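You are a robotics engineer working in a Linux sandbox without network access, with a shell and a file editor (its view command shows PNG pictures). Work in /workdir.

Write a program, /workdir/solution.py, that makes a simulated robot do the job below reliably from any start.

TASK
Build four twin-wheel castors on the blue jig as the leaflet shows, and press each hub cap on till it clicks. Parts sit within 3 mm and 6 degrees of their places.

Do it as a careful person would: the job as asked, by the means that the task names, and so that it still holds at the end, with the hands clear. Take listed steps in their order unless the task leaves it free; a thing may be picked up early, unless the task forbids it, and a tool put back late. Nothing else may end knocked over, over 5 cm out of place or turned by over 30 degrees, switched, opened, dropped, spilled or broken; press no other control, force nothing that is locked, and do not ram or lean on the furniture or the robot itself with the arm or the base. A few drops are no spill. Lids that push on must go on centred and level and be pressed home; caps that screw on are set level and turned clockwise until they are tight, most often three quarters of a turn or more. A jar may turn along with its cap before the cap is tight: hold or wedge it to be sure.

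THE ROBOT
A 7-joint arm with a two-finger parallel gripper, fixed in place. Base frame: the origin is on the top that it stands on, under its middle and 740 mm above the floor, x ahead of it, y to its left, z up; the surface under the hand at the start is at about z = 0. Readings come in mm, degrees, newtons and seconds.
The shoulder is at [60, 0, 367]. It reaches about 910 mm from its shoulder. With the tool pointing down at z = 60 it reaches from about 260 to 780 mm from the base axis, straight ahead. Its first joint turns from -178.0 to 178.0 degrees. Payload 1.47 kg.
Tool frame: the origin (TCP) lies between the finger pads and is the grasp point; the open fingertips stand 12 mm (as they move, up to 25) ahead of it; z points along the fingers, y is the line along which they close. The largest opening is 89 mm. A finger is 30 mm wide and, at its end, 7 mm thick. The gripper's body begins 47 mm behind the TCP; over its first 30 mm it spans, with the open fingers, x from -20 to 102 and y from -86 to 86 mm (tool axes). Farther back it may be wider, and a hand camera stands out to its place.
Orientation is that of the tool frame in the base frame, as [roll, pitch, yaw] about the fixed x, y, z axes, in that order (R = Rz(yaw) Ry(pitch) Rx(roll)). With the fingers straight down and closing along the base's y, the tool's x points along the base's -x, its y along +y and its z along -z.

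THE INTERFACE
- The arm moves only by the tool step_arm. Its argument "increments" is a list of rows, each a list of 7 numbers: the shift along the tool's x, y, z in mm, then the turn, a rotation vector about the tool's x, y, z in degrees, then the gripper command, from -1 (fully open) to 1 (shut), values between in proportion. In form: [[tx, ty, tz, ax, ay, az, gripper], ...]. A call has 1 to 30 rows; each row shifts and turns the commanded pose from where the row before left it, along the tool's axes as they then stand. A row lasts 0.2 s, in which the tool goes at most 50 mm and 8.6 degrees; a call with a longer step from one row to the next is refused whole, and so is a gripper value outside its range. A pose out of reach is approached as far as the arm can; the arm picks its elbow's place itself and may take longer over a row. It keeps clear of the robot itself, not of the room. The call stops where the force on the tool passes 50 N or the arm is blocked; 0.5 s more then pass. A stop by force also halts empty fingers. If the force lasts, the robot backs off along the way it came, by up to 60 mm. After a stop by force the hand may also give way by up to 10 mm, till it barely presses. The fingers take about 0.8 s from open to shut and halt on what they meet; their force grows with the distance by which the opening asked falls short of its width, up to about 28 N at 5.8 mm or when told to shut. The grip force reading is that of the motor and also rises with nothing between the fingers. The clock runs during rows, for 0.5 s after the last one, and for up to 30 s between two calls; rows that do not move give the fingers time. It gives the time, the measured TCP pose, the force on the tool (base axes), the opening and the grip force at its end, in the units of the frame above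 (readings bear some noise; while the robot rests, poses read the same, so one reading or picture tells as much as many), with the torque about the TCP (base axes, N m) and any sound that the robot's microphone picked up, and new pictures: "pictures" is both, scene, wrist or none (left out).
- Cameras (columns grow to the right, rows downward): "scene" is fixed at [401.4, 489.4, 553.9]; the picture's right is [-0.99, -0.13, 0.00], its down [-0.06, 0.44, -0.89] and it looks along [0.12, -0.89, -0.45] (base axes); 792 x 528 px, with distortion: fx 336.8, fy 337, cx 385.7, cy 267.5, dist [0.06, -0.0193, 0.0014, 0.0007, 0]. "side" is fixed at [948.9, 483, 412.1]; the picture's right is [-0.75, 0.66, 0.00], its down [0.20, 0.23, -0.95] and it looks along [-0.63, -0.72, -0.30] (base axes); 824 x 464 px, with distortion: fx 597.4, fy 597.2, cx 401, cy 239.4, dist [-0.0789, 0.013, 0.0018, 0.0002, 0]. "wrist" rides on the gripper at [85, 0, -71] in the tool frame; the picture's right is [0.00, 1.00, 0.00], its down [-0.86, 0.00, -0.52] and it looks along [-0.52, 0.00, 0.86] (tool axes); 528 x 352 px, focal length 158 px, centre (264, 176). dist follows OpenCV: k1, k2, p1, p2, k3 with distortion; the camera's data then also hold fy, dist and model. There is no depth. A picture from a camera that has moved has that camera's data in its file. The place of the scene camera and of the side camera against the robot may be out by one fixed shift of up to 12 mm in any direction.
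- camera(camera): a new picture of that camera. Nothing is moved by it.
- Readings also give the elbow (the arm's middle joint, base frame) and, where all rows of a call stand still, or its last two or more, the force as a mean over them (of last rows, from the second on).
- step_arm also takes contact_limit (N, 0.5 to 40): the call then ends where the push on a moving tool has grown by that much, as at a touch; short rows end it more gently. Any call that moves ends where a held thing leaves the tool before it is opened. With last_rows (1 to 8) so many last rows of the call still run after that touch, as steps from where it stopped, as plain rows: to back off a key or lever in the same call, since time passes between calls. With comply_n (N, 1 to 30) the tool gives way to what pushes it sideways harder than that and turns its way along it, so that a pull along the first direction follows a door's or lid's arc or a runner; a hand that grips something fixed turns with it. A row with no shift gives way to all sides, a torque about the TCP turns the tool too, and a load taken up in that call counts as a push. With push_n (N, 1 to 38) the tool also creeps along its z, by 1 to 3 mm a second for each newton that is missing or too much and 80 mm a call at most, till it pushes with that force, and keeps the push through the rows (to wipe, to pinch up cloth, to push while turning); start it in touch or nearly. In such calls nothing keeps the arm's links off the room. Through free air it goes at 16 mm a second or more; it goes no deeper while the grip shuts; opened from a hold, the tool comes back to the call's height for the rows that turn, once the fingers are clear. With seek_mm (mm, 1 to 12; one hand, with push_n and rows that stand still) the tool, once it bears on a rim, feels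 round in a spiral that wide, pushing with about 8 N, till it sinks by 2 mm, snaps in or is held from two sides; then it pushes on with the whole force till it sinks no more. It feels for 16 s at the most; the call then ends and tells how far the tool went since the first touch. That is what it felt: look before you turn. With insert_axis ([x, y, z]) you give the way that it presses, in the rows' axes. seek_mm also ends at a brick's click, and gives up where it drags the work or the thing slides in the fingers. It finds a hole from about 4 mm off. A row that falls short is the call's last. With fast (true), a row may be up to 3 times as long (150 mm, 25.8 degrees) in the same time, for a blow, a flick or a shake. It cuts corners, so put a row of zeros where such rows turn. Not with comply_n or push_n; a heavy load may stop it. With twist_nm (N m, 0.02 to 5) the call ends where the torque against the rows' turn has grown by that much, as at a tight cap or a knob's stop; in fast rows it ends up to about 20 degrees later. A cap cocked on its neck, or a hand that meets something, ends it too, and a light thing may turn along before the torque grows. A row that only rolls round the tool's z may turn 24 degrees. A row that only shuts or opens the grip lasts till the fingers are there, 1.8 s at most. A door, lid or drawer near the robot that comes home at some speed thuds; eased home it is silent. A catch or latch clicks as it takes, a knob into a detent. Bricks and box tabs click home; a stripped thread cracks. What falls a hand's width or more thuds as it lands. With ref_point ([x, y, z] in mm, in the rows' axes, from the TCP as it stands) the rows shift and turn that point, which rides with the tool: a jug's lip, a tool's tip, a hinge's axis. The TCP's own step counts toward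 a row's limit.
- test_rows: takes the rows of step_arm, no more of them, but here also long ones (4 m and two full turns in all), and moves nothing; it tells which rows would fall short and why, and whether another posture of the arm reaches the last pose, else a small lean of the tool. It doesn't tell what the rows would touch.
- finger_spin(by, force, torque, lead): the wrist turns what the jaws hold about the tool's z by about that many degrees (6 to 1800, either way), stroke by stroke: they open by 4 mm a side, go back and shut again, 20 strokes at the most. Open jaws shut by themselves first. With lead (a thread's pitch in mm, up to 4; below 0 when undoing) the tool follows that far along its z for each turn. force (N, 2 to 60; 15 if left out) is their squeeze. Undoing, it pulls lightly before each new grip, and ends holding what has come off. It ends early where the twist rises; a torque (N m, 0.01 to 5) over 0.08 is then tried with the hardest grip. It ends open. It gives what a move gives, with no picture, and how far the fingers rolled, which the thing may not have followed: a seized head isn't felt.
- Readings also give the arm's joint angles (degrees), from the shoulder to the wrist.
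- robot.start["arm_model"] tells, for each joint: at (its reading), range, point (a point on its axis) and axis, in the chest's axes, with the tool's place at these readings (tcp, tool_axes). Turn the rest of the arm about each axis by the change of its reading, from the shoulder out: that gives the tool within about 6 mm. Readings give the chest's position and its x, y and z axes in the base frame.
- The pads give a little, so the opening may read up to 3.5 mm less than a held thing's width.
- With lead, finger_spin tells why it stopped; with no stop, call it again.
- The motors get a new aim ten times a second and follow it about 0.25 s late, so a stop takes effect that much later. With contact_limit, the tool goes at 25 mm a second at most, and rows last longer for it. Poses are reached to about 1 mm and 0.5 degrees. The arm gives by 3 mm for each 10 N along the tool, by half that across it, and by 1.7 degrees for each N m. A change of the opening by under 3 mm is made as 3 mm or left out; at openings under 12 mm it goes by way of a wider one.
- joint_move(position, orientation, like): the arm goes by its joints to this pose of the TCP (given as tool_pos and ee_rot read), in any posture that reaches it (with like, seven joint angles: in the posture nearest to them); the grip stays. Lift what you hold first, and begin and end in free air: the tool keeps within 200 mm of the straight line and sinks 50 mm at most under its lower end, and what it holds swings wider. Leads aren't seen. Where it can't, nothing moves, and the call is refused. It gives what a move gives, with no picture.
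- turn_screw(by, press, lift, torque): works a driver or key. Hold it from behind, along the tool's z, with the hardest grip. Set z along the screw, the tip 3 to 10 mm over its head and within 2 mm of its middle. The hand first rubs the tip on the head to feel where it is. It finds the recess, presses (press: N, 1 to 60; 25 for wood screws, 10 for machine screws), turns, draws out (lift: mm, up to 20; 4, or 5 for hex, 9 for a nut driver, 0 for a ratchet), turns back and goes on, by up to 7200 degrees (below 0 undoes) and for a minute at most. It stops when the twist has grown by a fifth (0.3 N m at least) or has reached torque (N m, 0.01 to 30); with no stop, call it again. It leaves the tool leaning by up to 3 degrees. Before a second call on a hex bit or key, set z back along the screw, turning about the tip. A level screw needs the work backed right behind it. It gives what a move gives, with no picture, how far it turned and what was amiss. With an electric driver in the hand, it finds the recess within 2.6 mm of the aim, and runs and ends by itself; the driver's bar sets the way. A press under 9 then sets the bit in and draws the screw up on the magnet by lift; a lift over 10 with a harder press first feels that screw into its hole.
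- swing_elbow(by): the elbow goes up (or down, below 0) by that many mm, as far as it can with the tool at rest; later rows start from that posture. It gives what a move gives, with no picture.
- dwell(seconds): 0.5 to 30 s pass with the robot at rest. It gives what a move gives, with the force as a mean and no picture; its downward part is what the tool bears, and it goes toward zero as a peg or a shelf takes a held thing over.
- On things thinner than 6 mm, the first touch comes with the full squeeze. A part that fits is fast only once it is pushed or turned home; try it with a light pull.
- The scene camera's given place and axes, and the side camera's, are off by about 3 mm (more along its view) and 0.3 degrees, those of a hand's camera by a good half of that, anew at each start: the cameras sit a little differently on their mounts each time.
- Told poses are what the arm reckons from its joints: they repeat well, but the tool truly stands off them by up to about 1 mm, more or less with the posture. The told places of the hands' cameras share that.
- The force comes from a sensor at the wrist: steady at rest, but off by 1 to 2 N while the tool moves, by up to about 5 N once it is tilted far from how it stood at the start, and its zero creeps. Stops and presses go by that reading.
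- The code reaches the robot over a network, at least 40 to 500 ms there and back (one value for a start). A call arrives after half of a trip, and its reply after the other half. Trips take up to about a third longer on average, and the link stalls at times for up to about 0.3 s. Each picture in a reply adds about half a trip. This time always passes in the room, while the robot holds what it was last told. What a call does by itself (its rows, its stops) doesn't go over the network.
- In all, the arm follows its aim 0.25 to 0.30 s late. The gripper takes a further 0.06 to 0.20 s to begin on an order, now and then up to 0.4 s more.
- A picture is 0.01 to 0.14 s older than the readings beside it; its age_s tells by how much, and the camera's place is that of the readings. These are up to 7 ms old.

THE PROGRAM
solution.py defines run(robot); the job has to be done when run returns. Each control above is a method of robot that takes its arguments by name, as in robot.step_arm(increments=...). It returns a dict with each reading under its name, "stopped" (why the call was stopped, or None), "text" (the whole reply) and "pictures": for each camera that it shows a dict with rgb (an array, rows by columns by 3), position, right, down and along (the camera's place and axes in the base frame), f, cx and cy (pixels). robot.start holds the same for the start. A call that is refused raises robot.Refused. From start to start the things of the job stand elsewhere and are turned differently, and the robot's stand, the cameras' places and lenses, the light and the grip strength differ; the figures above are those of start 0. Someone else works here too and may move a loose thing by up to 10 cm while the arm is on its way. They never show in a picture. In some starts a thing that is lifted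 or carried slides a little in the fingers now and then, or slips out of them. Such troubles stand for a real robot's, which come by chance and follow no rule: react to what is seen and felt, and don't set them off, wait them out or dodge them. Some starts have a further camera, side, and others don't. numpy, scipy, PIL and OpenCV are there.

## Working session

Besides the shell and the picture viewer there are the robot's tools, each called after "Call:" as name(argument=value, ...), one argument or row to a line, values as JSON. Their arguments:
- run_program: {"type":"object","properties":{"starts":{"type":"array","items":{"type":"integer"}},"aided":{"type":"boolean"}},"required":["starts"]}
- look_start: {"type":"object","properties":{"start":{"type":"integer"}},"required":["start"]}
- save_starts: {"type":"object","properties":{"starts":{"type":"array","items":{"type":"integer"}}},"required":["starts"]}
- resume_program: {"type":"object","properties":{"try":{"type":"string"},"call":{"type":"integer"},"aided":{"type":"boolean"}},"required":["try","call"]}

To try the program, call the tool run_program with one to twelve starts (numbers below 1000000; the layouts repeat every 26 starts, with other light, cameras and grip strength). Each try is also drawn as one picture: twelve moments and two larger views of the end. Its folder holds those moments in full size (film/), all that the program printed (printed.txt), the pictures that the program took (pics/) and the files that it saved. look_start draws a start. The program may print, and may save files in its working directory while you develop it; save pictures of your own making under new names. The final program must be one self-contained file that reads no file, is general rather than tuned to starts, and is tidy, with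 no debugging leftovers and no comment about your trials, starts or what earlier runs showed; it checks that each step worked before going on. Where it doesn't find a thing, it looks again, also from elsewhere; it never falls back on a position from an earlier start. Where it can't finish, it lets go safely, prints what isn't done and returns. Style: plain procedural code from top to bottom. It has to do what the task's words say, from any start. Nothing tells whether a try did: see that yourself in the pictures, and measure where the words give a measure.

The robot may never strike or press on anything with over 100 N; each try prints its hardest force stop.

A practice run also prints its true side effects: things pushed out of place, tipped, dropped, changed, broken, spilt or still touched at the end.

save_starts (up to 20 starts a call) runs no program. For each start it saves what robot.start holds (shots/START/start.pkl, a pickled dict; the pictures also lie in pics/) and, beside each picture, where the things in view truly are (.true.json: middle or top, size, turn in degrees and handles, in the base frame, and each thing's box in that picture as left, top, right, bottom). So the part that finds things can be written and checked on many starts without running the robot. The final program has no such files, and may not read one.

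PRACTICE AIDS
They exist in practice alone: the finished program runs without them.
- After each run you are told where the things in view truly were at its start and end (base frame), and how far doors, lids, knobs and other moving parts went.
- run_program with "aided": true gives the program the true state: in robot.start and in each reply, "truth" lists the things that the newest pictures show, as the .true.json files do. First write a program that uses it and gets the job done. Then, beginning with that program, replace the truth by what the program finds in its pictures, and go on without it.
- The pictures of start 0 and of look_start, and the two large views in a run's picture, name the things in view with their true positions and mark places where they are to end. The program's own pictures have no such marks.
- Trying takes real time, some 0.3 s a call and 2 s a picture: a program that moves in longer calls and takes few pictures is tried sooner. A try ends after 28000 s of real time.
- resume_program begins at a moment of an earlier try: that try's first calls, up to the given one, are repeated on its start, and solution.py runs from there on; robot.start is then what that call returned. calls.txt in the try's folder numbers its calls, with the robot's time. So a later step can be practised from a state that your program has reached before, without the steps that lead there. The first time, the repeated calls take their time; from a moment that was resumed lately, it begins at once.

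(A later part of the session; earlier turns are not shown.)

```bash
cd /workdir/dev && cat p4_parts.py
```

```text
# ---------------------------------------------------------------- finding the parts

def floor_at(points, margin=0):
    """Height of the table, the board or the jig under points; board and jig count as wider by the margin."""
    offset = np.abs(within(world["bench"], points)[..., :2]) - margin
    return np.select([(offset < JIG_HALF).all(axis=-1), (offset < BOARD_HALF).all(axis=-1)], [JIG_TOP, BOARD_TOP], 0.0)


def settled(kind, pose):
    """The pose let down until the part touches what is under it."""
    points = carried(pose, skin(SHAPES[kind], 3))
    return raised(pose, np.max(floor_at(points) - points[:, 2]))


def middle_of(kind, pose):
    return carried(pose, MIDDLES[kind])[..., 0, :]


def blockers_round(spot, but=None):
    """What may hide a spot from the camera."""
    near = [part for part in known_parts(but) if length(part["pose"][:3, 3] - spot) < 130]
    return STAND + floors()[1:] + furniture() + solids_of(near)


def sharpness(view, points):
    """How finely a view shows level things at points; 0 where it does not show them."""
    flat = points.reshape(-1, 3)
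    eye = view["pose"][:3, 3]
    seen = in_picture(view, project(view, flat), 8) & ~hidden_by(view["hand"] + STAND + furniture(), eye, flat)
    return (seen * 200 ** 2 * unit(eye - flat)[:, 2] ** 2 / length(eye - flat) ** 2).reshape(points.shape[:-1])


def best_views(views, spot, count=4):
    merits = np.array([sharpness(view, spot + 12 * circle(1, 1)).mean() for view in views])
    return [views[index] for index in np.argsort(-merits)[:count] if merits[index] > max(0.08, 0.25 * merits.max())]


def edge_map(views):
    """Spots on a level grid over the bench, with the edge field, warmth and darkness that the views agree on."""
    step = 1.5
    across, along = np.meshgrid(np.arange(-440, 260, step), np.arange(-570, 570, step))
    height = np.interp(np.maximum(np.abs(across), np.abs(along)) - JIG_HALF, (0, 30), (JIG_TOP + 6, 14))
    spots = carried(world["bench"], np.dstack([across, along, height]))
    total, weights = 0, 0.01
    for view in views:
        weight = cv2.erode(sharpness(view, spots[::4, ::4]), np.ones((3, 3)))
        weight = cv2.resize(weight, along.shape[::-1])[..., None]
        light = np.log(cv2.GaussianBlur(sample(view["image"], project(view, spots)), (0, 0), 0.7) + 15)
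        layers = np.dstack([edge_field(light), light[..., 0] - light[..., 2], 5 - light.mean(axis=2)])
        total, weights = total + weight ** 2 * layers, weights + weight ** 2
    return spots, (total / weights).astype(np.float32), step


def likely_spots(views):
    """For discs, short rods and dark blots: where the views seem to show one, the likeliest first."""
    spots, field, step = edge_map(views)
    x, y = np.meshgrid(*[np.arange(-40, 41) * step] * 2)
    radius, angle = np.hypot(x, y), np.arctan2(y, x)

    def response(mask, direction):
        kernels = (mask * np.cos(2 * direction), mask * np.sin(2 * direction))
        return sum(cv2.filter2D(field[..., index], -1, kernels[index] / mask.sum()) for index in (0, 1))

    def mean(layer, mask):
        return cv2.filter2D(field[..., layer], -1, mask / mask.sum())

    def disc(inner, outer):
        sectors = [response((radius > inner) & (radius < outer) & (np.cos(2 * (angle - turn)) > 0.5), angle)
                   for turn in np.radians([0, 45, 90, 135])]
        return (np.min(sectors, axis=0) + np.mean(sectors, axis=0)) / 2

    def rod(turn):
        along, across = x * np.cos(turn) + y * np.sin(turn), y * np.cos(turn) - x * np.sin(turn)
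        middle, *ends = (response((np.abs(along - shift) < half) & (np.abs(across) < wide), turn + np.pi / 2)
                         for shift, half, wide in ((0, 24, 7), (-51, 9, 24), (51, 9, 24)))
        core, *flanks = (mean(2, (np.abs(along) < 26) & (np.abs(across - shift) < 3)) for shift in (0, -11, 11))
        ridge = np.abs(core - np.clip(core, np.min(flanks, axis=0), np.max(flanks, axis=0)))
        return np.maximum(middle - 3 * np.maximum(np.max(ends, axis=0), 0), 0) + 3 * ridge

    found = {}
    rods = np.max([rod(turn) for turn in np.radians(np.arange(0, 180, 15))], axis=0)
    around = [mean(3, (np.abs(radius - 45) < 10) & (np.cos(angle - turn) > 0.92)) for turn in np.arange(8) * np.pi / 4]
    blots = mean(3, radius < 9) - np.sort(around, axis=0)[-3]
    for name, score, least in (("small", disc(8, 14), 0.13), ("large", disc(19, 27), 0.2), ("rod", rods, 0.15),
                               ("blot", blots, 0.2)):
        peaks = (score == cv2.dilate(score, np.ones((21, 21)))) & (score > least)
        found[name] = spots[peaks][np.argsort(-score[peaks])]
    return found


def resting_poses(kind, spot, attitude):
    """Groups of poses in which a part may rest with its middle over a spot: upright, lying, leaning or overturned."""
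    radius = SHAPES[kind][0]["half"][0]
    centred = frame(np.negative(MIDDLES[kind]))
    if attitude == "lying" or (kind, attitude) == ("pin", "leaning"):
        tilts = about("y", PIN_TILTS[attitude] if kind == "pin" else [90])
        turns = frame(spot) @ about("z", np.arange(0, 360, 10))
        return [np.array([settled(kind, turn @ tilt @ centred) for turn in turns])
                for tilt in tilts @ about("z", BODY_LYING if kind == "body" else [0])]
    turns = about("z", np.arange(0, 360, 45 if kind == "body" else 360)) @ about("x", 180 * (attitude == "overturned"))
    if attitude == "leaning":
        return [np.array([raised(settled(kind, frame(spot, tilt * axis) @ turn @ centred), lift)
                          for axis in circle(1, 1) for turn in turns]) for tilt, lift in ((20, 0), (32, 0), (1, 16))]
    ring = circle(radius + 4, 3)
    floors = floor_at(spot + ring * (radius + 4))
    groups = [frame((*spot[:2], floor + MIDDLES[kind][2])) @ turns @ centred for floor in np.unique(floors)]
    if len(groups) > 1 and kind != "pin":
        axes = about("z", (-30, 0, 30))[:, :3, :3] @ np.cross(unit(floors @ ring), (0, 0, 1))
        for tilt in (30, 42, 54) if kind == "cap" else (13, 20):
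            poses = (frame(spot, tilt * axes)[:, None] @ turns @ centred).reshape(-1, 4, 4)
            lowest = carried(poses, skin(SHAPES[kind], 3))[..., 2].min(axis=1)
            groups.append(frame(np.outer(floors.min() - lowest, (0, 0, 1))) @ poses)
    return groups


def is_flat(pose):
    return abs(pose[2, 2]) > 0.99999


def can_rest(kind, pose):
    """Whether a part would stay in a pose, neither sunk in what is under it nor hanging over it."""
    if not is_flat(pose):
        lift = pose[2, 3] - settled(kind, pose)[2, 3]
        return abs(lift) < 3.5 if 7 < tilt_of(pose) < 173 else abs(lift - 16.5) < 4.5
    middle, ring = middle_of(kind, pose), circle(30, 3)
    underside = middle[2] - MIDDLES[kind][2]
    return all(abs(floor_at(middle + ring * radius).max() - underside) < 1
               for radius in (3, SHAPES[kind][0]["half"][0] - 3.5))


def refit(kind, pose, views, blockers):
    """A resting part's pose, fitted closely: a flat one stays flat on its floor."""
    if is_flat(pose):
        return refine(kind, pose, views, blockers, (4, 4, 0, 0, 0, 10 * (kind == "body")))
    return refine(kind, pose, views, blockers, (4, 4, 0.3, 0.3, 0.3, 10) if kind == "pin" else (4, 4, 2, 8, 8, 10))


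def light_at(view, pose, radii, level):
    """The logarithm of a view's brightness on circles round a part's bore."""
    points = carried(pose, np.vstack([radius * circle(radius, 1) for radius in radii]) + (0, 0, level))
    return np.log(sample(view["image"], project(view, points)).mean(axis=1) + 15)


def has_plain_top(pose, views):
    """Whether the views show an even face, with neither bore nor pin, where the top of a cap would be."""
    return np.median([light_at(view, pose, (0.5, 2, 4, 6, 8), CAP_HEIGHT).std() for view in views]) < 0.09


def is_right_way_up(pose, views):
    """Whether the faces of a cap that the views see are as its pose says: a dark bore below and none on top."""
    votes = 0
    for view in views:
        facing = unit(within(pose, view["pose"][:3, 3]) - MIDDLES["cap"])[2]
        level = CAP_HEIGHT * (facing > 0)
        if abs(facing) > 0.4 and sharpness(view, carried(pose, 8 * circle(1, 1) + (0, 0, level))).min() > 0:
            middle, ring = (light_at(view, pose, [radius], level).mean() for radius in (1.5, 7.5))
            votes += 1 if (ring - middle > 0.2) == (facing < 0) else -1
    return votes >= 0


def warmth_at(view, points):
    """How much redder than blue a view is at those of some points that it shows."""
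    pixels = project(view, points)
    light = np.log(sample(view["image"], pixels) + 10)
    shown = in_picture(view, pixels) & ~hidden_by(view["hand"] + STAND, view["pose"][:3, 3], points)
    return light[shown, 0] - light[shown, 2]


def colour_match(kind, pose, views):
    """From 0 to 1, whether a cap at a pose is grey as it should be, not wooden or blue. Other parts pass."""
    if kind != "cap":
        return 1
    beside_jig = np.outer((-1, 1), range(100, 361, 20)).ravel()
    board = carried(world["bench"], grid(range(-130, 131, 20), beside_jig, [BOARD_TOP]))
    rings = [radius * circle(radius, 2) + (0, 0, z) for radius, z in grid((3, 6, 8.5), (3, 6, 9))]
    core = carried(pose, np.vstack(rings))
    shades = [warmth_at(view, core) - np.median(wood) for view in views if len(wood := warmth_at(view, board))]
    shades = np.concatenate(shades + [[-0.4]])
    return min(1, np.mean((shades > -0.58) & (shades < -0.17)) / 0.8) ** 2


def part_at(spot, kinds, attitudes, views, reach=8):
    """The part that best explains what the views show near a spot, with a score and whether it is beyond doubt."""
    views, blockers, shifts = best_views(views, spot), blockers_round(spot), level_shifts(reach, 2)
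    fits = []
    for kind, attitude in itertools.product(kinds, attitudes):
        for poses in resting_poses(kind, spot, attitude) if attitude in ATTITUDES[kind] else []:
            pose = refit(kind, best_match(kind, poses, views, blockers, shifts)[1], views, blockers)
            if kind == "body":
                turned = pose @ about("z", np.arange(0, 360, 4))
                pose = refit(kind, best_match(kind, turned, views, blockers)[1], views, blockers)
            if kind == "cap" and not is_right_way_up(pose, views):
                pose = refit(kind, pose @ frame((0, 0, CAP_HEIGHT), (180, 0, 0)), views, blockers)
            belief = (1 if is_flat(pose) else 0.93) * (1 if can_rest(kind, pose) else 0.6)
            belief *= 0.93 if tilt_of(pose) > 120 else 0.85 if (kind, attitude) == ("pin", "leaning") else 1
            belief *= colour_match(kind, pose, views)
            belief *= 0.5 if kind == "cap" and not is_right_way_up(pose, views) else 1
            total, count = agreement(kind, pose, views, blockers)
            chance = 0.1 if list(kinds) == ["cap"] else 0.25
            fits.append(((total[0] - chance * count) * belief, kind, pose))
    evidence, kind, pose = max(fits, key=lambda fit: fit[0])
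    rival = max([fit[0] for fit in fits if fit[1] != kind], default=0)
    score = match(kind, pose, views, blockers) * colour_match(kind, pose, views)
    plain = score > CLEAR_MATCH[kind] and (kind == "wheel" or is_flat(pose) and pose[2, 2] > 0)
    plain = plain and (kind != "cap" or has_plain_top(pose, views))
    return {"kind": kind, "pose": pose, "score": score, "sure": plain and rival < 0.85 * evidence}


def is_free(spot):
    """Whether a spot is neither in a known part or the furniture nor in a pocket."""
    solids = STAND + furniture() + solids_of(known_parts())
    pockets = carried(world["bench"], POCKETS)
    return distance_to(solids, spot[None])[0] > 5 and length((pockets - spot)[:, :2]).min() > 12


def lacking(kind):
    return len(POCKETS) * STEPS.count(kind) - sum(part["kind"] == kind for part in known_parts())


def is_wanted(part):
    return lacking(part["kind"]) > 0 and is_free(middle_of(part["kind"], part["pose"]))


def best_first(parts):
    return sorted(parts, key=lambda part: -part["score"])


def find_parts(views):
    """Notes the lacking parts that the views show clearly and returns those that they only hint at."""
    spots, doubts = likely_spots(views), []
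    for shape, most, kinds, attitudes in (
            ("large", 14, ("wheel", "body"), ("upright", "overturned")), ("small", 14, ("cap", "pin"), ("upright",)),
            ("rod", 7, ("pin", "wheel"), ("lying",)), ("blot", 5, ("body",), ("lying",))):
        if not any(lacking(kind) for kind in kinds):
            continue
        kinds = [kind for kind in kinds if lacking(kind) or shape != "rod"]
        free = [spot for spot in spots[shape] if is_free(spot)][:most]
        for part in best_first([part_at(spot, kinds, attitudes, views) for spot in free]):
            if part["sure"] and is_wanted(part):
                world["loose"].append(part)
            elif part["score"] > (0.12 if part["kind"] == "cap" else 0.2):
                doubts.append(part)
    return doubts


def views_round(spot, needed=True):
    """Close views of a spot from three sides."""
    views = [view for side in (-120, 0, 120) for view in look_at(spot, 170, side)]
    if needed and not views:
        raise RuntimeError("a place cannot be looked at")
    return views


def inspected(doubt):
    """What lies at a doubtful part's place, judged from close by."""
    spot = middle_of(doubt["kind"], doubt["pose"])
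    views = views_round(spot, needed=False)
    if not views:
        return dict(doubt, score=0)
    if doubt["kind"] == "pin" and tilt_of(doubt["pose"]) > 45:
        spot = middle_of("pin", part_at(spot, ["pin"], ["lying"], views, reach=20)["pose"])
        return part_at(spot, ["pin"], ["lying", "leaning"], views)
    if doubt["kind"] in ("wheel", "body"):
        return part_at(spot, ["wheel", "body"], ["upright", "lying", "leaning", "overturned"], views)
    part = part_at(spot, ["cap", "pin"], ["upright"], views)
    return part if part["kind"] == "pin" else part_at(spot, ["cap"], ATTITUDES["cap"], views)


def take_stock(views, setbacks):
    """Finds the loose parts anew: on and near the board and, if some are lacking, farther out on the table."""
    world["loose"], faint = [], []
    for rows, ends in (((-150, 60), 400), ((-290, -40), 520)):
        if any(lacking(kind) for kind in GRIPS):
            views = views + survey_views(rows, ends - 30 * (setbacks % 3))
            limit = len(faint) + 6
            for doubt in best_first(find_parts(views)):
                spot = middle_of(doubt["kind"], doubt["pose"])
                if len(faint) < limit and is_wanted(doubt) and distance_to(solids_of(faint), spot[None])[0] > 0:
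                    part = inspected(doubt)
                    (world["loose"] if part["score"] > 0.4 and is_wanted(part) else faint).append(part)
    for part in faint:
        part["score"] -= 0.03 * sum(length((failed - part["pose"])[:3, 3]) < 50 for failed in world["failed"])
    for part in best_first(faint):
        if part["score"] > (0.17 if part["kind"] == "cap" else 0.28) and is_wanted(part):
            world["loose"].append(part)
```

```bash
cd /workdir/dev && cat p6_work.py
```

```text
# ---------------------------------------------------------------- handling one part

def push():
    """The force on the tool beyond what it read in free air."""
    return np.array(world["reply"]["force"]) - world["rest_force"]


def check_neighbours(view, but):
    """Makes sure that the known parts which a view shows well are still in their places."""
    for part in world["loose"]:
        kind, pose = part["kind"], part["pose"]
        spot = middle_of(kind, pose)
        if part is but or sharpness(view, spot + 25 * circle(1, 1)).min() < 0.7:
            continue
        total, count = agreement(kind, pose, [view], blockers_round(spot, part), level_shifts(2, 1))
        note('neighbour', kind, count, round(total.max() / max(count, 1), 2)) if total.max() < 0.3 * count else 0  #D
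        if count > 30 and total.max() < 0.13 * count:
            raise RuntimeError(f"a {kind} is no longer where it was")


def track(part, view):
    """Brings a loose part's pose up to date from a close view. Tells whether the part is as it was."""
    kind, old = part["kind"], part["pose"]
    blockers = blockers_round(old[:3, 3], part)
    if is_flat(old):
        turns = old @ about("z", np.arange(-24, 25, 4) if kind == "body" and old[2, 2] > 0 else [0])
        pose = refit(kind, best_match(kind, turns, [view], blockers, level_shifts(6, 1.5))[1], [view], blockers)
    else:
        pose = refine(kind, old, [view], blockers, (1, 1, 0.2, 1, 1, 1.5))
    score, change = match(kind, pose, [view], blockers) * colour_match(kind, pose, [view]), np.linalg.inv(old) @ pose
    note('track', kind, round(score, 2), (pose - old)[:3, 3].round(1), turn_of(change).round(1), view=view, fit=(kind, pose))  #D
    if score < (0.5 if kind in ("wheel", "body") else 0.25 if kind == "pin" else 0.1):
        raise RuntimeError(f"the {kind} is no longer where it was")
    part["pose"] = pose
    return length(change[:3, 3]) < 3 and length(turn_of(change)) < 6


def close_on(part):
    """Shuts the fingers on a part and notes how it sits between them."""
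    kind, pose = part["kind"], np.linalg.inv(world["tool"]) @ part["pose"]
    pose[1, 3] -= middle_of(kind, pose)[1]
    set_opening(0)
    note('grip', kind, world['reply']['finger_gap'], world['reply']['finger_force'], push().round(1))  #D
    if abs(world["reply"]["finger_gap"] - GRIPS[kind][0]) > 4:
        raise RuntimeError(f"the fingers did not close on the {kind}")
    world["held"] = {"kind": kind, "pose": pose}


def pick(plan):
    """Takes the plan's part after a fresh look at it. Returns False, with the hand empty, if the plan is outdated."""
    part, grip = plan["part"], plan["grip"]
    world["failed"].append(part["pose"] @ grip)
    set_opening(opening_for(part["kind"]))
    travel(way_out(part["pose"] @ grip)[-1])
    view = look()
    check_neighbours(view, part)
    unmoved = track(part, view)
    if unmoved:
        way = way_out(part["pose"] @ grip)
        deeper = 2.5 if part["kind"] == "pin" and not is_flat(part["pose"]) else 0
        move(way[-1])
        if not (move(way[1], 10, contact_limit=8) and move(raised(way[0], -deeper), 1.5, contact_limit=4)):
            note('met', (world['tool'] - way[0])[:3, 3].round(1))  #D
            if (world["tool"] - way[0])[2, 3] > 3:
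                raise RuntimeError(f"the hand met something on the way to the {part['kind']}")
            move(raised(world["aim"], 1))
        close_on(part)
        world["loose"] = [other for other in world["loose"] if other is not part]
        follow(np.concatenate([line(way[0], way[1], 5), line(way[1], way[-1], 12)]))
    world["failed"].pop()
    return unmoved


def measure_held(view, felt):
    """Brings the held part's pose up to date, in case it has turned between the pads or, unless felt, slid down."""
    kind, tool = world["held"]["kind"], world["tool"]
    old, axes = held_pose(), about("z", heading(tool[:3, 1]) - 90)
    turns, depth = 3 * (kind == "body"), 0 if felt else 30 if kind == "pin" else 10
    if kind == "body":
        old = best_match(kind, old @ about("z", np.arange(-16, 17, 4)), [view], [], level_shifts(1, 1))[1]
    pose = refine(kind, old, [view], [], (1, 0.4, 0, 0.3, 1, turns), axes)
    s0 = match(kind, pose, [view], []); p0 = slid = pose  #D
    if kind != "cap":
        pivot = tool @ frame((0, 0, tip_depth(world["reply"]["finger_gap"]) - 5))
        swung = pivot @ about("y", np.arange(-30, 31, 3)) @ np.linalg.inv(pivot) @ old
        slid = best_match(kind, swung, [view], [], grid([0], [0], np.arange(-depth, 1)))[1]
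        slid = refine(kind, slid, [view], [], (1, 0.4, 0 if felt else 1, 0.3, 3, turns), axes)
        if match(kind, slid, [view], []) > match(kind, pose, [view], []) + 0.08:
            pose = slid
    note('held', kind, np.round([s0, match(kind, slid, [view], [])], 2), *[((p - old)[:3, 3] @ axes[:3, :3]).round(1) for p in (p0, slid)], *[(turn_of(p @ np.linalg.inv(old)) @ axes[:3, :3]).round(1) for p in (p0, slid)], 'SLID' * (pose is not p0), view=view, fit=(kind, pose))  #D
    world["held"]["pose"] = np.linalg.inv(tool) @ pose


def tool_for(goal):
    """The tool pose at which the held part is at a goal."""
    return goal @ np.linalg.inv(world["held"]["pose"])


def held_pose():
    return world["tool"] @ world["held"]["pose"]


def hover(goal, height, felt=False):
    """Brings the held part to a height over its goal and looks how it sits in the hand. Returns the view."""
    travel(raised(tool_for(goal), height))
    view = look()
    measure_held(view, felt)
    travel(raised(tool_for(goal), height))
    return view


def note_touch(level):
    """Corrects the held part's height in the hand, now that its underside touches something at a known level."""
    world["held"]["pose"] = np.linalg.inv(world["tool"]) @ raised(held_pose(), level - held_pose()[2, 3])


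def let_go(rise):
    """Opens the fingers and draws them up and away."""
    world["held"] = None
    set_opening(world["reply"]["finger_gap"] + 14)
    follow(np.concatenate([line(world["aim"], raised(world["aim"], 12), 6),
                           line(raised(world["aim"], 12), raised(world["aim"], rise), 15)]))


def set_down(goal):
    """Lowers the held part from where it hangs over a free place until it touches, and lets go."""
    if move(raised(tool_for(goal), 9), 3, contact_limit=4):
        move(raised(tool_for(goal), -3), 1.2, contact_limit=3)
    note('down', (held_pose() - goal)[:3, 3].round(1))  #D
    let_go(45)


def feel_height(goal, aside, level):
    """Touches the held part, a little aside of its goal, on something of known level, to learn how low it hangs."""
    pose = frame(aside * tool_for(goal)[:3, 1] + (0, 0, level - goal[2, 3])) @ goal
    move(raised(tool_for(pose), held_pose()[2, 3] - level))
    if not move(raised(tool_for(pose), 7), 4, contact_limit=4) or move(raised(tool_for(pose), -5), 1, contact_limit=3):
        raise RuntimeError(f"the {world['held']['kind']} did not touch down where it should")
    note('feel', (held_pose() - pose)[:3, 3].round(1), push().round(1))  #D
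    note_touch(level)
    move(raised(world["aim"], 8))


def seat_pin(goal):
    """Lowers the held pin's head into a pocket. Where it meets the rim, the torque tells which way to go."""
    hover(goal, 40)
    for _ in range(3):
        feel_height(goal, 5, JIG_TOP)
        view = hover(goal, 40, felt=True)
        pocket = refine("pocket", goal, [view], placed(SHAPES["pin"], held_pose()), (1, 1, 0, 0, 0, 0))
        note('pocket', (pocket - goal)[:2, 3].round(2), round(match('pocket', pocket, [view], []), 2), view=view, fit=('pocket', pocket))  #D
        aim = tool_for(pocket)
        for _ in range(5):
            move(raised(aim, 7), 12)
            world["rest_force"] = np.array(world["reply"]["force"])
            rest_torque = np.array(world["reply"]["wrist_torque"])
            follow([*line(world["aim"], raised(aim, 1), 2), raised(aim, 1), raised(aim, 1)])
            head = held_pose()[:3, 3]
            torque = 1000 * (world["reply"]["wrist_torque"] - rest_torque)
            torque -= np.cross(head - world["tool"][:3, 3], push())
            note('tap', (held_pose() - pocket)[:3, 3].round(2), 'F', push().round(1), 'c', (np.cross((0, 0, 1), torque) / max(push()[2], 1)).round())  #D
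            if head[2] < POCKET_FLOOR + 2.3:
                move(raised(world["aim"], -2), 1, contact_limit=3)
                note('seated', (held_pose() - pocket)[:3, 3].round(2), push().round(1))  #D
                return
            aim = frame((head - pocket[:3, 3]) * (1, 1, 0) - 1.1 * unit(np.cross((0, 0, 1), torque))) @ tool_for(pocket)
            move(raised(world["aim"], 6))
    raise RuntimeError("the pin did not go into its pocket")


def thread(goal):
    """Lowers the held wheel, body or cap over the pin to its goal. After a miss it tries beside.

    A wheel stops just short of its goal, since it would turn a body that it is pressed on.
    """
    kind, above = world["held"]["kind"], PIN_TOP + 12 - goal[2, 3]
    felt = kind == "cap"
    if felt:
        hover(goal, above)
        feel_height(goal, 8, PIN_TOP)
    for offset in [(0, 0, 0), (0, 0, 0), *(2 * circle(1, 1)[::2])]:
        hover(frame(offset) @ goal, above, felt)
        aim = frame(offset) @ tool_for(goal)
        if move(raised(aim, max(above - 24, -3)), 1.5, contact_limit=5):
            move(raised(aim, 1.5 if kind == "wheel" else -3), 3, contact_limit=5)
        note('thread', kind, (held_pose() - goal)[:3, 3].round(1), push().round(1), world['reply']['stopped'] is not None, world['heard'])  #D
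        if (held_pose() - goal)[2, 3] < (4 if kind == "cap" else 8):
            return
        if not felt and abs(held_pose()[2, 3] - PIN_TOP) < 6:
            note_touch(PIN_TOP)
            felt = True
        move(raised(aim, above), 5)
    raise RuntimeError(f"the {kind} did not go onto the pin")


def press(cap):
    """Presses a cap home with the shut fingertips, harder step by step, until it clicks."""
    top = cap["pose"][:3, 3] + (0, 0, 12)
    twist, pitch = grid(range(-150, 151, 30), (0, -10, 10, -20, 20)).T
    poses = frame(top) @ about("z", heading(top[:2] - BASE_AXIS) + twist) @ DOWN @ about("y", pitch)
    poses = poses @ frame(np.outer(np.sign(pitch), (FINGER_HALF_WIDTH - 1.5, 0, 0)) - (0, 0, tip_depth(0)))
    costs = cost_of_way(way_up(raised(poses, 8), 17), 0, [])
    pose = poses[np.argmin(costs + 3 * (pitch != 0) + 0.02 * np.abs(twist - polar(world["aim"])[3]))]
    set_opening(0)
    travel(raised(pose, 20))
    move(raised(pose, -6), 1.5, contact_limit=4)
    height = (world["tool"] - pose)[2, 3]
    note('touch', (world['tool'] - pose)[:3, 3].round(1), push().round(1), 'lean', round(180 - tilt_of(pose)))  #D
    while abs(height) < 4 and "snap" not in world["heard"] and push()[2] < 41 and (world["aim"] - pose)[2, 3] > -20:
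        drift = (pose - world["tool"])[:3, 3] * (0.5, 0.5, 0)
        follow([frame(drift + (0, 0, -1.5)) @ world["aim"]])
    note('press', (world['tool'] - pose)[:3, 3].round(1), (world['aim'] - pose)[:3, 3].round(1), push().round(1), world['heard'])  #D
    cap["clicked"] = "snap" in world["heard"]
    move(raised(pose, 45), 8)
    if not cap["clicked"]:
        raise RuntimeError("the cap did not click")


# ---------------------------------------------------------------- the job

def fit_on_pin(kind, pose, views, blockers, turns):
    """A stacked part near a pose, fitted to the views; a body is tried at each of the turns about its pin."""
    pose = best_match(kind, pose @ about("z", turns if kind == "body" else [0]), views, blockers)[1]
    return {"kind": kind, "pose": refine(kind, pose, views, blockers, (1, 1, 0, 0, 0, 10 * (kind == "body")))}


def seen_stack(place, views):
    """The parts that are on one of the jig's pockets, going by which stack explains the views best."""
    known = world["stacks"][place]
    around = STAND + solids_of(sum([stack for stack in world["stacks"] if stack is not known], []))
    parts = known[:-1]
    for level in range(len(parts), len(STEPS)):
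        blockers = around + solids_of(parts)
        parts.append(fit_on_pin(STEPS[level], seat_of(place, level), views, blockers, range(-40, 41, 4)))
    evidence = np.zeros(len(STEPS))
    for height in range(1, len(STEPS)):
        for part in parts[:height]:
            others = solids_of([other for other in parts[:height] if other is not part])
            total, count = agreement(part["kind"], part["pose"], views, around + others)
            evidence[height] += total[0] - 0.3 * count
    capped = evidence.argmax() == len(STEPS) - 1 and has_plain_top(parts[-1]["pose"], views)
    top = parts[max(evidence.argmax() + capped - 1, 0)]  #D
    note('check', len(known), '->', evidence.argmax() + capped, evidence.round(), (top['pose'] - seat_of(place, 0))[:2, 3].round(1), turn_of(np.linalg.inv(seat_of(place, 0)) @ top['pose'])[2].round(1), view=views[-1], fit=(top['kind'], top['pose']))  #D
    return parts[:evidence.argmax() + capped]


def turn_body(place, angle):
    """Turns a stack's body about its pin: directly or, once a wheel lies on it, by that wheel pressed down."""
    handle = world["stacks"][place][BODY_LEVEL:BODY_LEVEL + 2][-1]
    goal = handle["pose"] @ about("z", angle)
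    plan = plan_transfer(handle, [goal], 45, 30)
    if plan is None:
        raise RuntimeError("a body cannot be reached to turn it")
    set_opening(opening_for(handle["kind"]))
    travel(raised(handle["pose"] @ plan["grip"], 45))
    if not move(raised(handle["pose"] @ plan["grip"], 2), 3, contact_limit=5):
        raise RuntimeError("the hand met something on the way to a body")
    close_on(handle)
    if handle["kind"] == "body":
        measure_held(look(), felt=True)
        angle = turn_of(np.linalg.inv(held_pose()) @ goal)[2]
    pivot, world["held"] = frame(held_pose()[:3, 3]), None
    depth, turns = 2 * (handle["kind"] == "wheel"), about("z", np.linspace(0, angle, 13))
    follow(pivot @ turns @ np.linalg.inv(pivot) @ raised(world["aim"], -depth), contact_limit=15)
    note('turned', handle['kind'], round(angle, 1), push().round(1))  #D
    move(raised(world["aim"], depth))
    let_go(45)


def align_body(place, tolerance):
    """Makes sure that the stem of a stack's body points as the leaflet shows. Tells whether it had to be turned."""
    stack, seat = world["stacks"][place], seat_of(place, BODY_LEVEL)
    for attempt in range(5):
        views, blockers = views_round(seat[:3, 3]), blockers_round(seat[:3, 3], stack[BODY_LEVEL])
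        stack[BODY_LEVEL] = fit_on_pin("body", seat, views, blockers, range(0, 360, 4))
        error = turn_of(np.linalg.inv(seat) @ stack[BODY_LEVEL]["pose"])[2]
        note('align', place, error.round(1), view=views[-1], fit=('body', stack[BODY_LEVEL]['pose']))  #D
        if abs(error) < tolerance + 0.4 * attempt:
            return attempt > 0
        turn_body(place, -np.clip(error, -60, 60))
    raise RuntimeError("a stem does not point as it should")


def confirm(part):
    """Looks whether a loose part is about where it was just put, and notes how it rests."""
    seen = inspected(part)
    if seen["kind"] != part["kind"] or seen["score"] < 0.3:
        raise RuntimeError(f"the {part['kind']} did not stay where it was put")
    part.update(seen)


def tip_over(part):
    """Tips a part that stands on its rim over with the shut fingertips. Tells whether there was a way."""
    kind, pose = part["kind"], part["pose"]
    if kind == "pin" or abs(tilt_of(pose) - 90) > 30:
        return False
    middle, others, (radius, _, half) = middle_of(kind, pose), known_parts(part), SHAPES[kind][0]["half"]
    side, twist, pitch = grid((1, -1), (90, -90), (0, -20, 20, -35, 35, -50, 50)).T
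    ways = np.outer(-side, unit(pose[:3, 2] * (1, 1, 0)))
    starts = frame(middle - (half + 20) * ways) @ about("z", heading(ways) + twist) @ DOWN @ about("y", pitch)
    starts = starts @ frame(np.outer(tip_depth(0) + radius * (0.45 + np.abs(pitch) / 160), (0, 0, -1)))
    ends, landings = frame((radius + 14) * ways) @ starts, middle + (radius + half) * ways + (0, 0, half - radius)
    costs = cost_of_way(way_out(starts), 0, known_parts()) + cost_of_way(way_out(ends), 0, others)
    costs += 60 * (distance_to(STAND + furniture() + floors()[2:] + solids_of(others), landings) < radius - 3)
    best = np.argmin(costs + 30 * (side < 0))
    note('TIP', pose[:3, 3].round(), costs.round(), best)  #D
    if costs[best] == np.inf:
        return False
    way = way_out(starts[best])
    set_opening(0)
    travel(way[-1])
    if move(way[1], 4, contact_limit=4) and move(way[0], 3, contact_limit=4):
        move(ends[best], 3, contact_limit=8)
    follow(way_out(world["aim"])[1:])
    part["pose"] = settled(kind, frame(landings[best]))
    move(raised(world["aim"], 15))
    set_opening(FULL_OPENING)
    confirm(part)
    return True


def stage(parts):
    """Moves one of some awkward parts, or a part in their way, to a free place. Tells whether there was a way."""
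    others = [part for part in world["loose"] if part["kind"] != parts[0]["kind"]]
    gaps = [distance_to(solids_of(parts), skin(solids_of([other]), 6), 90.0).min() for other in others]
    neighbours = [others[index] for index in np.argsort(gaps) if gaps[index] < 60]
    plan = next(filter(None, map(plan_staging, parts + neighbours)), None)
    if plan is None:
        return any(map(tip_over, parts))
    kind, goal = plan["part"]["kind"], plan["goal"]
    note('STAGE', kind, plan['part']['pose'][:3, 3].round(), round(tilt_of(plan['part']['pose'])), 'cost', round(plan['cost'], 1), polar(plan['part']['pose'] @ plan['grip'])[3:].round(), goal[:3, 3].round(), round(tilt_of(goal)), polar(goal @ plan['grip'])[3:].round())  #D
    if pick(plan):
        travel(raised(tool_for(goal), 40))
        set_down(goal)
        part = {"kind": kind, "pose": settled(kind, goal) if tilt_of(goal) > 80 else frame(plan["spot"])}
        world["loose"].append(part)
        confirm(part)
    return True


def clear_way(kind, seat):
    """Moves away the loose parts that lie where a part has to come down to its seat."""
    way = carried(way_up(seat, 45), skin(SHAPES[kind], 6))
    for _ in range(5):
        strays = [part for part in world["loose"] if distance_to(solids_of([part]), way).min() < 8]
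        if strays: note('STRAYS', [(part['kind'], round(part['score'], 2)) for part in strays])  #D
        if not strays:
            break
        world["cramped"] = not stage(strays)
    world["cramped"] = False


def rescue_parts():
    """Moves the loose parts that the growing stacks would shut in to free places."""
    world["cramped"] = False
    for _ in range(4):
        parts = [part for part in world["loose"] if gets_shut_in(part)]
        if parts: note('SHUT-IN', [(part['kind'], part['pose'][:3, 3].round()) for part in parts])  #D
        if not (parts and stage(parts)):
            break


def add_part(place):
    """Brings the next part of the leaflet onto one stack."""
    stack = world["stacks"][place]
    kind, seat = STEPS[len(stack)], seat_of(place, len(stack))
    rise = 40 if kind == "pin" else PIN_TOP + 12 - seat[2, 3]
    clear_way(kind, seat)
    for _ in range(8):
        parts = [part for part in world["loose"] if part["kind"] == kind]
        if not parts:
            raise RuntimeError(f"no {kind} was found")
        parts.sort(key=lambda part: (is_flat(part["pose"]), length((part["pose"] - seat)[:3, 3])))
        upright = [part for part in parts if tilt_of(part["pose"]) < (25 if kind == "cap" else 35)]
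        plan = next(filter(None, (plan_transfer(part, [seat], rise, 30) for part in upright)), None)
        if plan is not None: note('PLAN', place, kind, plan['part']['pose'][:3, 3].round(), 'cost', round(plan['cost'], 1), polar(plan['part']['pose'] @ plan['grip'])[3:].round(), polar(plan['goal'] @ plan['grip'])[3:].round(), round(heading(plan['grip'][:2, 1]) + 90))  #D
        if plan is None:
            staged = stage(parts)
            if world["cramped"] and not staged:
                break
            world["cramped"] = not staged
        elif pick(plan):
            world["heard"] = ""
            (seat_pin if kind == "pin" else thread)(plan["goal"])
            let_go(max(rise, 45))
            seen = seen_stack(place, [look()])
            if len(seen) <= len(stack):
                raise RuntimeError(f"the {kind} is not on its place")
            stack.append(seen[len(stack)])
            return
    raise RuntimeError(f"no {kind} could be taken")


def put_aside():
    """Sets the held part down on a free place or, if there is none, on what is under it."""
    part = {"kind": world["held"]["kind"], "pose": held_pose()}
    turned = about("z", np.arange(0, 360, 15)) @ frame(-middle_of(part["kind"], part["pose"])) @ part["pose"]
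    for spot in free_places(part):
        goals = np.array([settled(part["kind"], frame(spot) @ pose) for pose in turned])
        costs = cost_of_way(way_up(raised(tool_for(goals), 2), 40), opening_for(part["kind"]), known_parts())
        goal = goals[costs.argmin()]
        if costs.min() < np.inf and route(world["aim"], raised(tool_for(goal), 40), world["reply"]["finger_gap"]):
            travel(raised(tool_for(goal), 40))
            break
    else:
        goal = settled(part["kind"], part["pose"])
    set_down(goal)


def free_hand():
    """Empties the hand and lifts it clear of the parts. An arm that is caught near the stand leaves by its joints."""
    if "near the robot" in str(world["reply"]["stopped"]) and world["tool"][2, 3] > 120:
        take_posture(gate(about("z", -0.2 * heading(world["tool"][:2, 3])) @ world["tool"], 260, (340, 580)))
    world["aim"], held, gap = world["tool"], world["held"], world["reply"]["finger_gap"]
    if held is None or abs(gap - GRIPS[held["kind"]][0]) > 6:
        world["held"] = None
        set_opening(min(gap + 8, FULL_OPENING))
    move(raised(world["aim"], max(150 - world["aim"][2, 3], 0)), 5, contact_limit=20)
    move(gate(world["aim"], 0, (280, 640)), 10, contact_limit=20)
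    if world["held"] is not None:
        put_aside()
        move(raised(world["aim"], 60))


def unfinished():
    """The places whose castor is not complete, the least advanced first."""
    places = [place for place, stack in enumerate(world["stacks"]) if not (stack and stack[-1].get("clicked"))]
    return sorted(places, key=lambda place: len(world["stacks"][place]) % len(STEPS))


def look_over(setbacks):
    """Finds out what is on the jig and where the loose parts are."""
    set_opening(FULL_OPENING)
    views = [] if "bench" in world else find_jig()
    for place in sorted(unfinished()) if setbacks else []:
        level = min(len(world["stacks"][place]), len(STEPS) - 1)
        world["stacks"][place] = seen_stack(place, views_round(seat_of(place, level)[:3, 3]))
    take_stock(views, setbacks)


def build():
    """Does the steps that are left, each on all four castors before the next, and checks the stems at the end."""
    while unfinished():
        place, world["cramped"] = unfinished()[0], False
        stack = world["stacks"][place]
        if len(stack) == BODY_LEVEL + 1:
            align_body(place, 2.5)
        if len(stack) < len(STEPS):
            add_part(place)
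        else:
            press(stack[-1])
    set_opening(FULL_OPENING)
    for tolerance in (3.5, 4, 4.5):
        if not any([align_body(place, tolerance) for place in range(len(POCKETS))]):
            break


def run(robot):
    begin(robot)
    fruitless, most_built = 0, 0
    for setbacks in range(24):
        try:
            if setbacks:
                free_hand()
            if fruitless >= 7 or setbacks >= 20:
                break
            if unfinished():
                look_over(setbacks)
                rescue_parts()
            build()
            free_hand()
            print("All four castors are built.")
            return
        except (RuntimeError, ValueError, robot.Refused) as trouble:
            print(f"Setback: {trouble}.")
            note('TROUBLE', repr(trouble), __import__('traceback').format_exc() if isinstance(trouble, ValueError) else '')  #D
            built = len(sum(world["stacks"], []))
            fruitless, most_built = 1 if built > most_built else fruitless + 1, max(built, most_built)
    for place in sorted(unfinished()):
        missing = STEPS[len(world["stacks"][place]):] or ["the click of its cap"]
        print(f"Not done: castor {place + 1} lacks {', '.join(missing)}.")
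    print("Not done: the last check of the stems' directions.")


def note(*words, **extra): print(*words)  #D
```

```bash
cd /workdir/dev && cat p1_geometry.py t_nov.py
```

```text
"""Builds four twin-wheel castors on the blue jig: axle pins, wheels, bodies, wheels, hub caps.

Lengths are in mm and angles in degrees. A pose is a 4 x 4 matrix in the robot's base frame.
A part's own frame stands on the middle of its underside, with z along its bore.
The bench frame stands on the table under the jig's middle, with x toward the leaflet.
"""
import itertools

import cv2
import numpy as np
from scipy.spatial.transform import Rotation


# ---------------------------------------------------------------- geometry

def frame(shift=(0, 0, 0), turn=(0, 0, 0)):
    """Pose, or array of poses, from a position and a rotation vector."""
    shift, turn = np.broadcast_arrays(np.asarray(shift, float), np.asarray(turn, float))
    pose = np.zeros(shift.shape[:-1] + (4, 4))
    matrix = Rotation.from_rotvec(np.radians(turn.reshape(-1, 3))).as_matrix()
    pose[..., :3, :3] = matrix.reshape(shift.shape[:-1] + (3, 3))
    pose[..., :3, 3] = shift
    pose[..., 3, 3] = 1
    return pose


def about(axis, angle):
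    """Pose, or array of poses, turned about the x, y or z axis."""
    return frame(turn=np.multiply.outer(angle, np.eye(3)["xyz".index(axis)]))


def raised(pose, height):
    return frame((0, 0, height)) @ pose


def turn_of(pose):
    return np.degrees(Rotation.from_matrix(pose[..., :3, :3]).as_rotvec())


def tilt_of(pose):
    """Angle between the pose's z axis and straight up."""
    return np.degrees(np.arccos(np.clip(pose[..., 2, 2], -1, 1)))


def heading(vector):
    return np.degrees(np.arctan2(vector[..., 1], vector[..., 0]))


def length(vectors):
    return np.sqrt(np.sum(np.square(vectors), axis=-1))


def unit(vectors):
    return vectors / np.maximum(length(vectors), 1e-9)[..., None]


def carried(pose, points):
    """Points of a pose's own frame in the outer frame."""
    return np.asarray(points) @ np.swapaxes(pose[..., :3, :3], -1, -2) + pose[..., None, :3, 3]


def within(pose, points):
    """Points of the outer frame in a pose's own frame."""
    return (points - pose[:3, 3]) @ pose[:3, :3]


def grid(*axes):
    return np.array(list(itertools.product(*axes)), float)


def circle(radius, spacing):
    """Unit vectors round a level circle, about that far apart on it."""
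    angles = np.linspace(0, 2 * np.pi, max(8, int(2 * np.pi * radius / spacing)), endpoint=False)
    return np.column_stack([np.cos(angles), np.sin(angles), 0 * angles])


def box(low, high, pose=np.eye(4)):
    low, high = np.minimum(low, high), np.maximum(low, high)
    return {"pose": pose @ frame((low + high) / 2), "half": (high - low) / 2, "round": False, "fillet": 0}


def drum(radius, bottom, top, pose=np.eye(4), fillet=0):
    return {"pose": pose @ frame((0, 0, (bottom + top) / 2)), "round": True, "fillet": fillet,
            "half": np.array([radius, radius, (top - bottom) / 2])}


def placed(solids, pose):
    return [dict(solid, pose=pose @ solid["pose"]) for solid in solids]


def skin(solids, spacing):
    """Points spread over the surfaces of solids."""
    found = []
    for solid in solids:
        half = solid["half"]
        steps = [np.linspace(-h, h, int(np.ceil(2 * h / spacing)) + 1) for h in half]
        if solid["round"]:
            rim = circle(half[0], spacing) * half
            points = np.vstack([rim + (0, 0, z) for z in steps[2]] + [grid([0], [0], steps[2][[0, -1]])])
        else:
            points = grid(*steps)
            points = points[(np.abs(points) > half - 1e-6).any(axis=1)]
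        found.append(carried(solid["pose"], points))
    return np.vstack(found)


def distance_to(solids, points, reach=60.0):
    """Distance of each point from the nearest solid, below 0 inside one and at most reach."""
    flat = points.reshape(-1, 3)
    nearest = np.full(len(flat), reach)
    low, high = flat.min(axis=0), flat.max(axis=0)
    for solid in solids:
        middle, span = solid["pose"][:3, 3], np.abs(solid["pose"][:3, :3]) @ solid["half"] + reach
        if (middle + span < low).any() or (middle - span > high).any():
            continue
        x, y, z = np.abs(within(solid["pose"], flat)).T
        sides = [np.hypot(x, y) - solid["half"][0]] if solid["round"] else [x - solid["half"][0], y - solid["half"][1]]
        beyond = np.array(sides + [z - solid["half"][2]])
        outside = np.sqrt(np.square(np.maximum(beyond, 0)).sum(axis=0))
        nearest = np.minimum(nearest, outside + np.minimum(beyond.max(axis=0), 0))
    return nearest.reshape(points.shape[:-1])


def hidden_by(solids, eye, points):
    """Which points cannot be seen from the eye because a solid is in the way."""
    hidden = np.zeros(len(points), bool)
    if not len(points):
        return hidden
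    middle = points.mean(axis=0)
    sight, size = eye - middle, length(points - middle).max()
    for solid in solids:
        offset = solid["pose"][:3, 3] - middle
        if length(offset - sight * np.clip(offset @ sight / (sight @ sight), 0, 1)) > size + length(solid["half"]):
            continue
        half = solid["half"] - 0.3 - 0.3 * solid["fillet"]
        start = within(solid["pose"], points)
        way = within(solid["pose"], eye) - start + 1e-9
        ends = np.sort([(-half - start) / way, (half - start) / way], axis=0)
        enter, leave = ends[0].max(axis=1), ends[1].min(axis=1)
        if solid["round"]:
            square = np.sum(way[:, :2] ** 2, axis=1)
            closest = -np.sum(start[:, :2] * way[:, :2], axis=1) / square
            miss = length(start[:, :2] + closest[:, None] * way[:, :2])
            chord = np.sqrt(np.maximum(half[0] ** 2 - miss ** 2, 0) / square)
            enter, leave = np.maximum(enter, closest - chord), np.minimum(leave, closest + chord)
        hidden |= np.maximum(enter, 0) < np.minimum(leave, 1)
    return hidden


# ---------------------------------------------------------------- the kit and the robot

BOARD_TOP, JIG_TOP, POCKET_FLOOR = 9.0, 25.0, 21.0
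BOARD_HALF, JIG_HALF = np.array([140.0, 370.0]), 90.0
POCKETS = grid((-46, 46), (-46, 46), [POCKET_FLOOR])
CAP_HEIGHT = 11.7
STEM_AXIS = frame((0, -15.5, 9), (0, 90, 0))
SHAPES = {
    "pin": [drum(12, 0, 4), drum(4, 4, 56), drum(2.3, 56, 60)],
    "wheel": [drum(25, 0, 15.5, fillet=3)],
    "body": [drum(22.5, 0, 18), drum(8.4, 0, 30.4, STEM_AXIS), drum(5.3, 30.4, 52.3, STEM_AXIS, fillet=2)],
    "cap": [drum(12, 0, CAP_HEIGHT, fillet=1)],
    "jig": [box((-89.6, -89.6, BOARD_TOP), (89.6, 89.6, JIG_TOP - 1))],
    "pocket": [],
}
STEPS = ["pin", "wheel", "body", "wheel", "cap"]
BODY_LEVEL = STEPS.index("body")
SEATS = [POCKET_FLOOR, 25.4, 40.6, 58.5, 74.5]
PIN_TOP = 81.0
PIN_TILTS = {"lying": [99], "leaning": [72, 81, 90, 108]}
BODY_LYING = (90, -54)
MIDDLES = {"pin": (0, 0, 30), "wheel": (0, 0, 7.75), "body": (0, 0, 9), "cap": (0, 0, 6),
           "jig": (0, 0, 0), "pocket": (0, 0, 0)}
ATTITUDES = {"pin": ("upright", "lying", "leaning"), "wheel": ("upright", "lying", "leaning"),
             "body": ("upright", "lying", "leaning", "overturned"), "cap": ("upright", "lying")}
# Circles that show on the faces, as centre and radius.
MARKS = {
    "pin": [],
    "wheel": [((0, 0, z), radius) for z in (0.4, 15.1) for radius in (5.1, 11.8, 19.3)],
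    "body": [((0, 0, z), 5) for z in (0, 18)],
    "cap": [((0, 0, 0), 4.2), ((0, 0, 0), 11.2), ((0, 0, CAP_HEIGHT), 11.2)],
    "jig": [((x, y, JIG_TOP), 12.7) for x, y, _ in POCKETS],
    "pocket": [((0, 0, JIG_TOP - POCKET_FLOOR), 12.7)],
}
# How well a part's edges must match the pictures for it to be taken without a closer look.
CLEAR_MATCH = {"pin": 0.5, "wheel": 0.68, "body": 0.58, "cap": 0.5}
# How a part is gripped: its width, heights for the grip's middle, the stretch of its side that the pads can press.
GRIPS = {"pin": (8, (20, 30, 44), (7, 56)), "wheel": (50, (8,), (3, 12.6)), "body": (47, (5, 9, 13), (0.5, 17.5)),
         "cap": (24, (4, 6, 8), (1, 11))}
BODY_YAWS = np.array([-20, -60, 160, 120])
TIPPING_FROM = {"pin": 15, "wheel": 30, "body": 74, "cap": 30}
TABLE = box((-3000, -3000, -100), (3000, 3000, 0))
PART_ZONE = box((-3000, -3000, -100), (3000, 3000, 70))
BOARD = box((*-BOARD_HALF, 0), (*BOARD_HALF, BOARD_TOP))
LEAFLET = box((0, -290, 0), (150, 290, 305), frame((157, 0, 0), (0, 32, 0)))
WALL = box((420, -3000, 0), (600, 3000, 2000))
CLUTTER = [box((110, -475, 0), (420, -1500, 70)), box((-400, -595, 0), (420, -1500, 110))]

BASE_AXIS = np.array([60.0, 0.0])
PLATE, POST = box((-138, -133, 68), (138, 213, 102)), drum(45, 100, 1200, frame((-105, 170, 0)))
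STAND = [PLATE, POST, drum(110, 0, 70), drum(63, 100, 430, frame((*BASE_AXIS, 0)))]
FULL_OPENING = 88.8
FINGER_HALF_WIDTH = 15.5
PALM = [box((-21, -51, -80), (29, 51, -47)), box((-37, -51, -150), (37, 51, -80)),
        box((-58, -18, -116), (-30, 18, -77)), drum(42, -200, -150)]
CAMERA_MOUNT = frame((85, 0, -71), (0, -31, 0))
CAMERA_BODY = [box((-13, -14, -25), (13, 14, 0), CAMERA_MOUNT), box((-70, -6, -19), (-13, 6, -10), CAMERA_MOUNT)]
DOWN = about("x", 180)


def tip_depth(opening):
    """How far the fingertips stand ahead of the TCP; they swing on 55 mm links."""
    return np.sqrt(55 ** 2 - (opening / 2 - 9) ** 2) - 30


def fingers(opening):
    inner, tip = opening / 2, tip_depth(opening)
    steps = [(7, tip - 12, tip), (14, tip - 30, tip - 12), (20, tip - 48, tip - 30)]
    return [box((-FINGER_HALF_WIDTH, side * inner, top), (FINGER_HALF_WIDTH, side * (inner + thick), end))
            for side in (-1, 1) for thick, top, end in steps]


def knuckles(opening):
    inner, tip = opening / 2, tip_depth(opening)
    return [solid for side in (-1, 1) for solid in (
        box((-16, side * (inner + 3), tip - 70), (16, side * (inner + 27), tip - 44)),
        box((-8, side * (inner + 20), -80), (8, side * min(inner + 52, 88), tip - 56)))]


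# What the program knows at the moment.
world = {}
from pv import *
import sys,time
STEP=3
def floor_spots():
    across, along = np.meshgrid(np.arange(-440, 260, STEP), np.arange(-570, 570, STEP))
    spots=carried(world['bench'],np.dstack([across,along,0*along])); spots[...,2]=floor_at(spots)+3
    return spots
def busy(views,spots):
    total,weights=0,0.01
    for view in views:
        free=np.ones(view['image'].shape[:2],np.float32)
        for solid in solids_of(known_parts()):
            points=skin([dict(solid,half=solid['half']+4)],8)
            if within(view['pose'],points)[:,2].min()>10:
                cv2.fillConvexPoly(free,cv2.convexHull(project(view,points).round().astype(np.int32)),0)
        px=project(view,spots)
        w=(cv2.erode(sharpness(view,spots),np.ones((5,5)))*sample(free,px))**2
        total=total+w*sample(cv2.blur(length(view['field']),(3,3)),px); weights=weights+w
    return total/weights,weights
def segs(d):
    """view index ranges of surveys: views whose tool is high and that are not part of inspections"""
    insp=set(i for e in d['log'] if e[1]=='insp' for i in range(*e[0])); other=set(e[0] for e in d['log'] if e[1]!='insp')
    out=[]
    for end,loose in d['stocks']:
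        i=end-1; idx=[]
        while i>=0 and i not in other and (not out or i>=out[-1][2]):
            if i not in insp: idx.append(i)
            i-=1
        stacks=[e[3] for e in d['log'] if e[1]!='insp' and e[0]<end]
        out.append((sorted(idx),loose,end,[p for p in (stacks[-1] if stacks else []) if 'score' not in p and abs(within(d['bench'],p['pose'][:3,3])[:2]).max()<55]))
    return out
if __name__=='__main__':
    ims=[]
    for run,k in (('041_start100',2),('041_start104',3),('041_start114',4)):
        d=load(run); S=segs(d); spots=floor_spots(); M=[]
        for idx,loose,end,st in (S[0],S[k]):
            world['loose']=[p for p in loose if p['score']>0.4]; world['stacks']=[st]
            t=time.time(); M.append(busy([view(d,i) for i in idx],spots)); print(run,idx,len(world['loose']),len(st),time.time()-t)
        nov=np.maximum(M[1][0]-cv2.dilate(M[0][0],np.ones((3,3))),0)
        ims.append(np.hstack([M[0][0],M[1][0],2*nov,6*cv2.GaussianBlur(nov,(0,0),3)]))
    cv2.imwrite('/tmp/a.png',cv2.resize((np.vstack(ims)*255).clip(0,255).astype(np.uint8),None,fx=1.5,fy=1.5))
```

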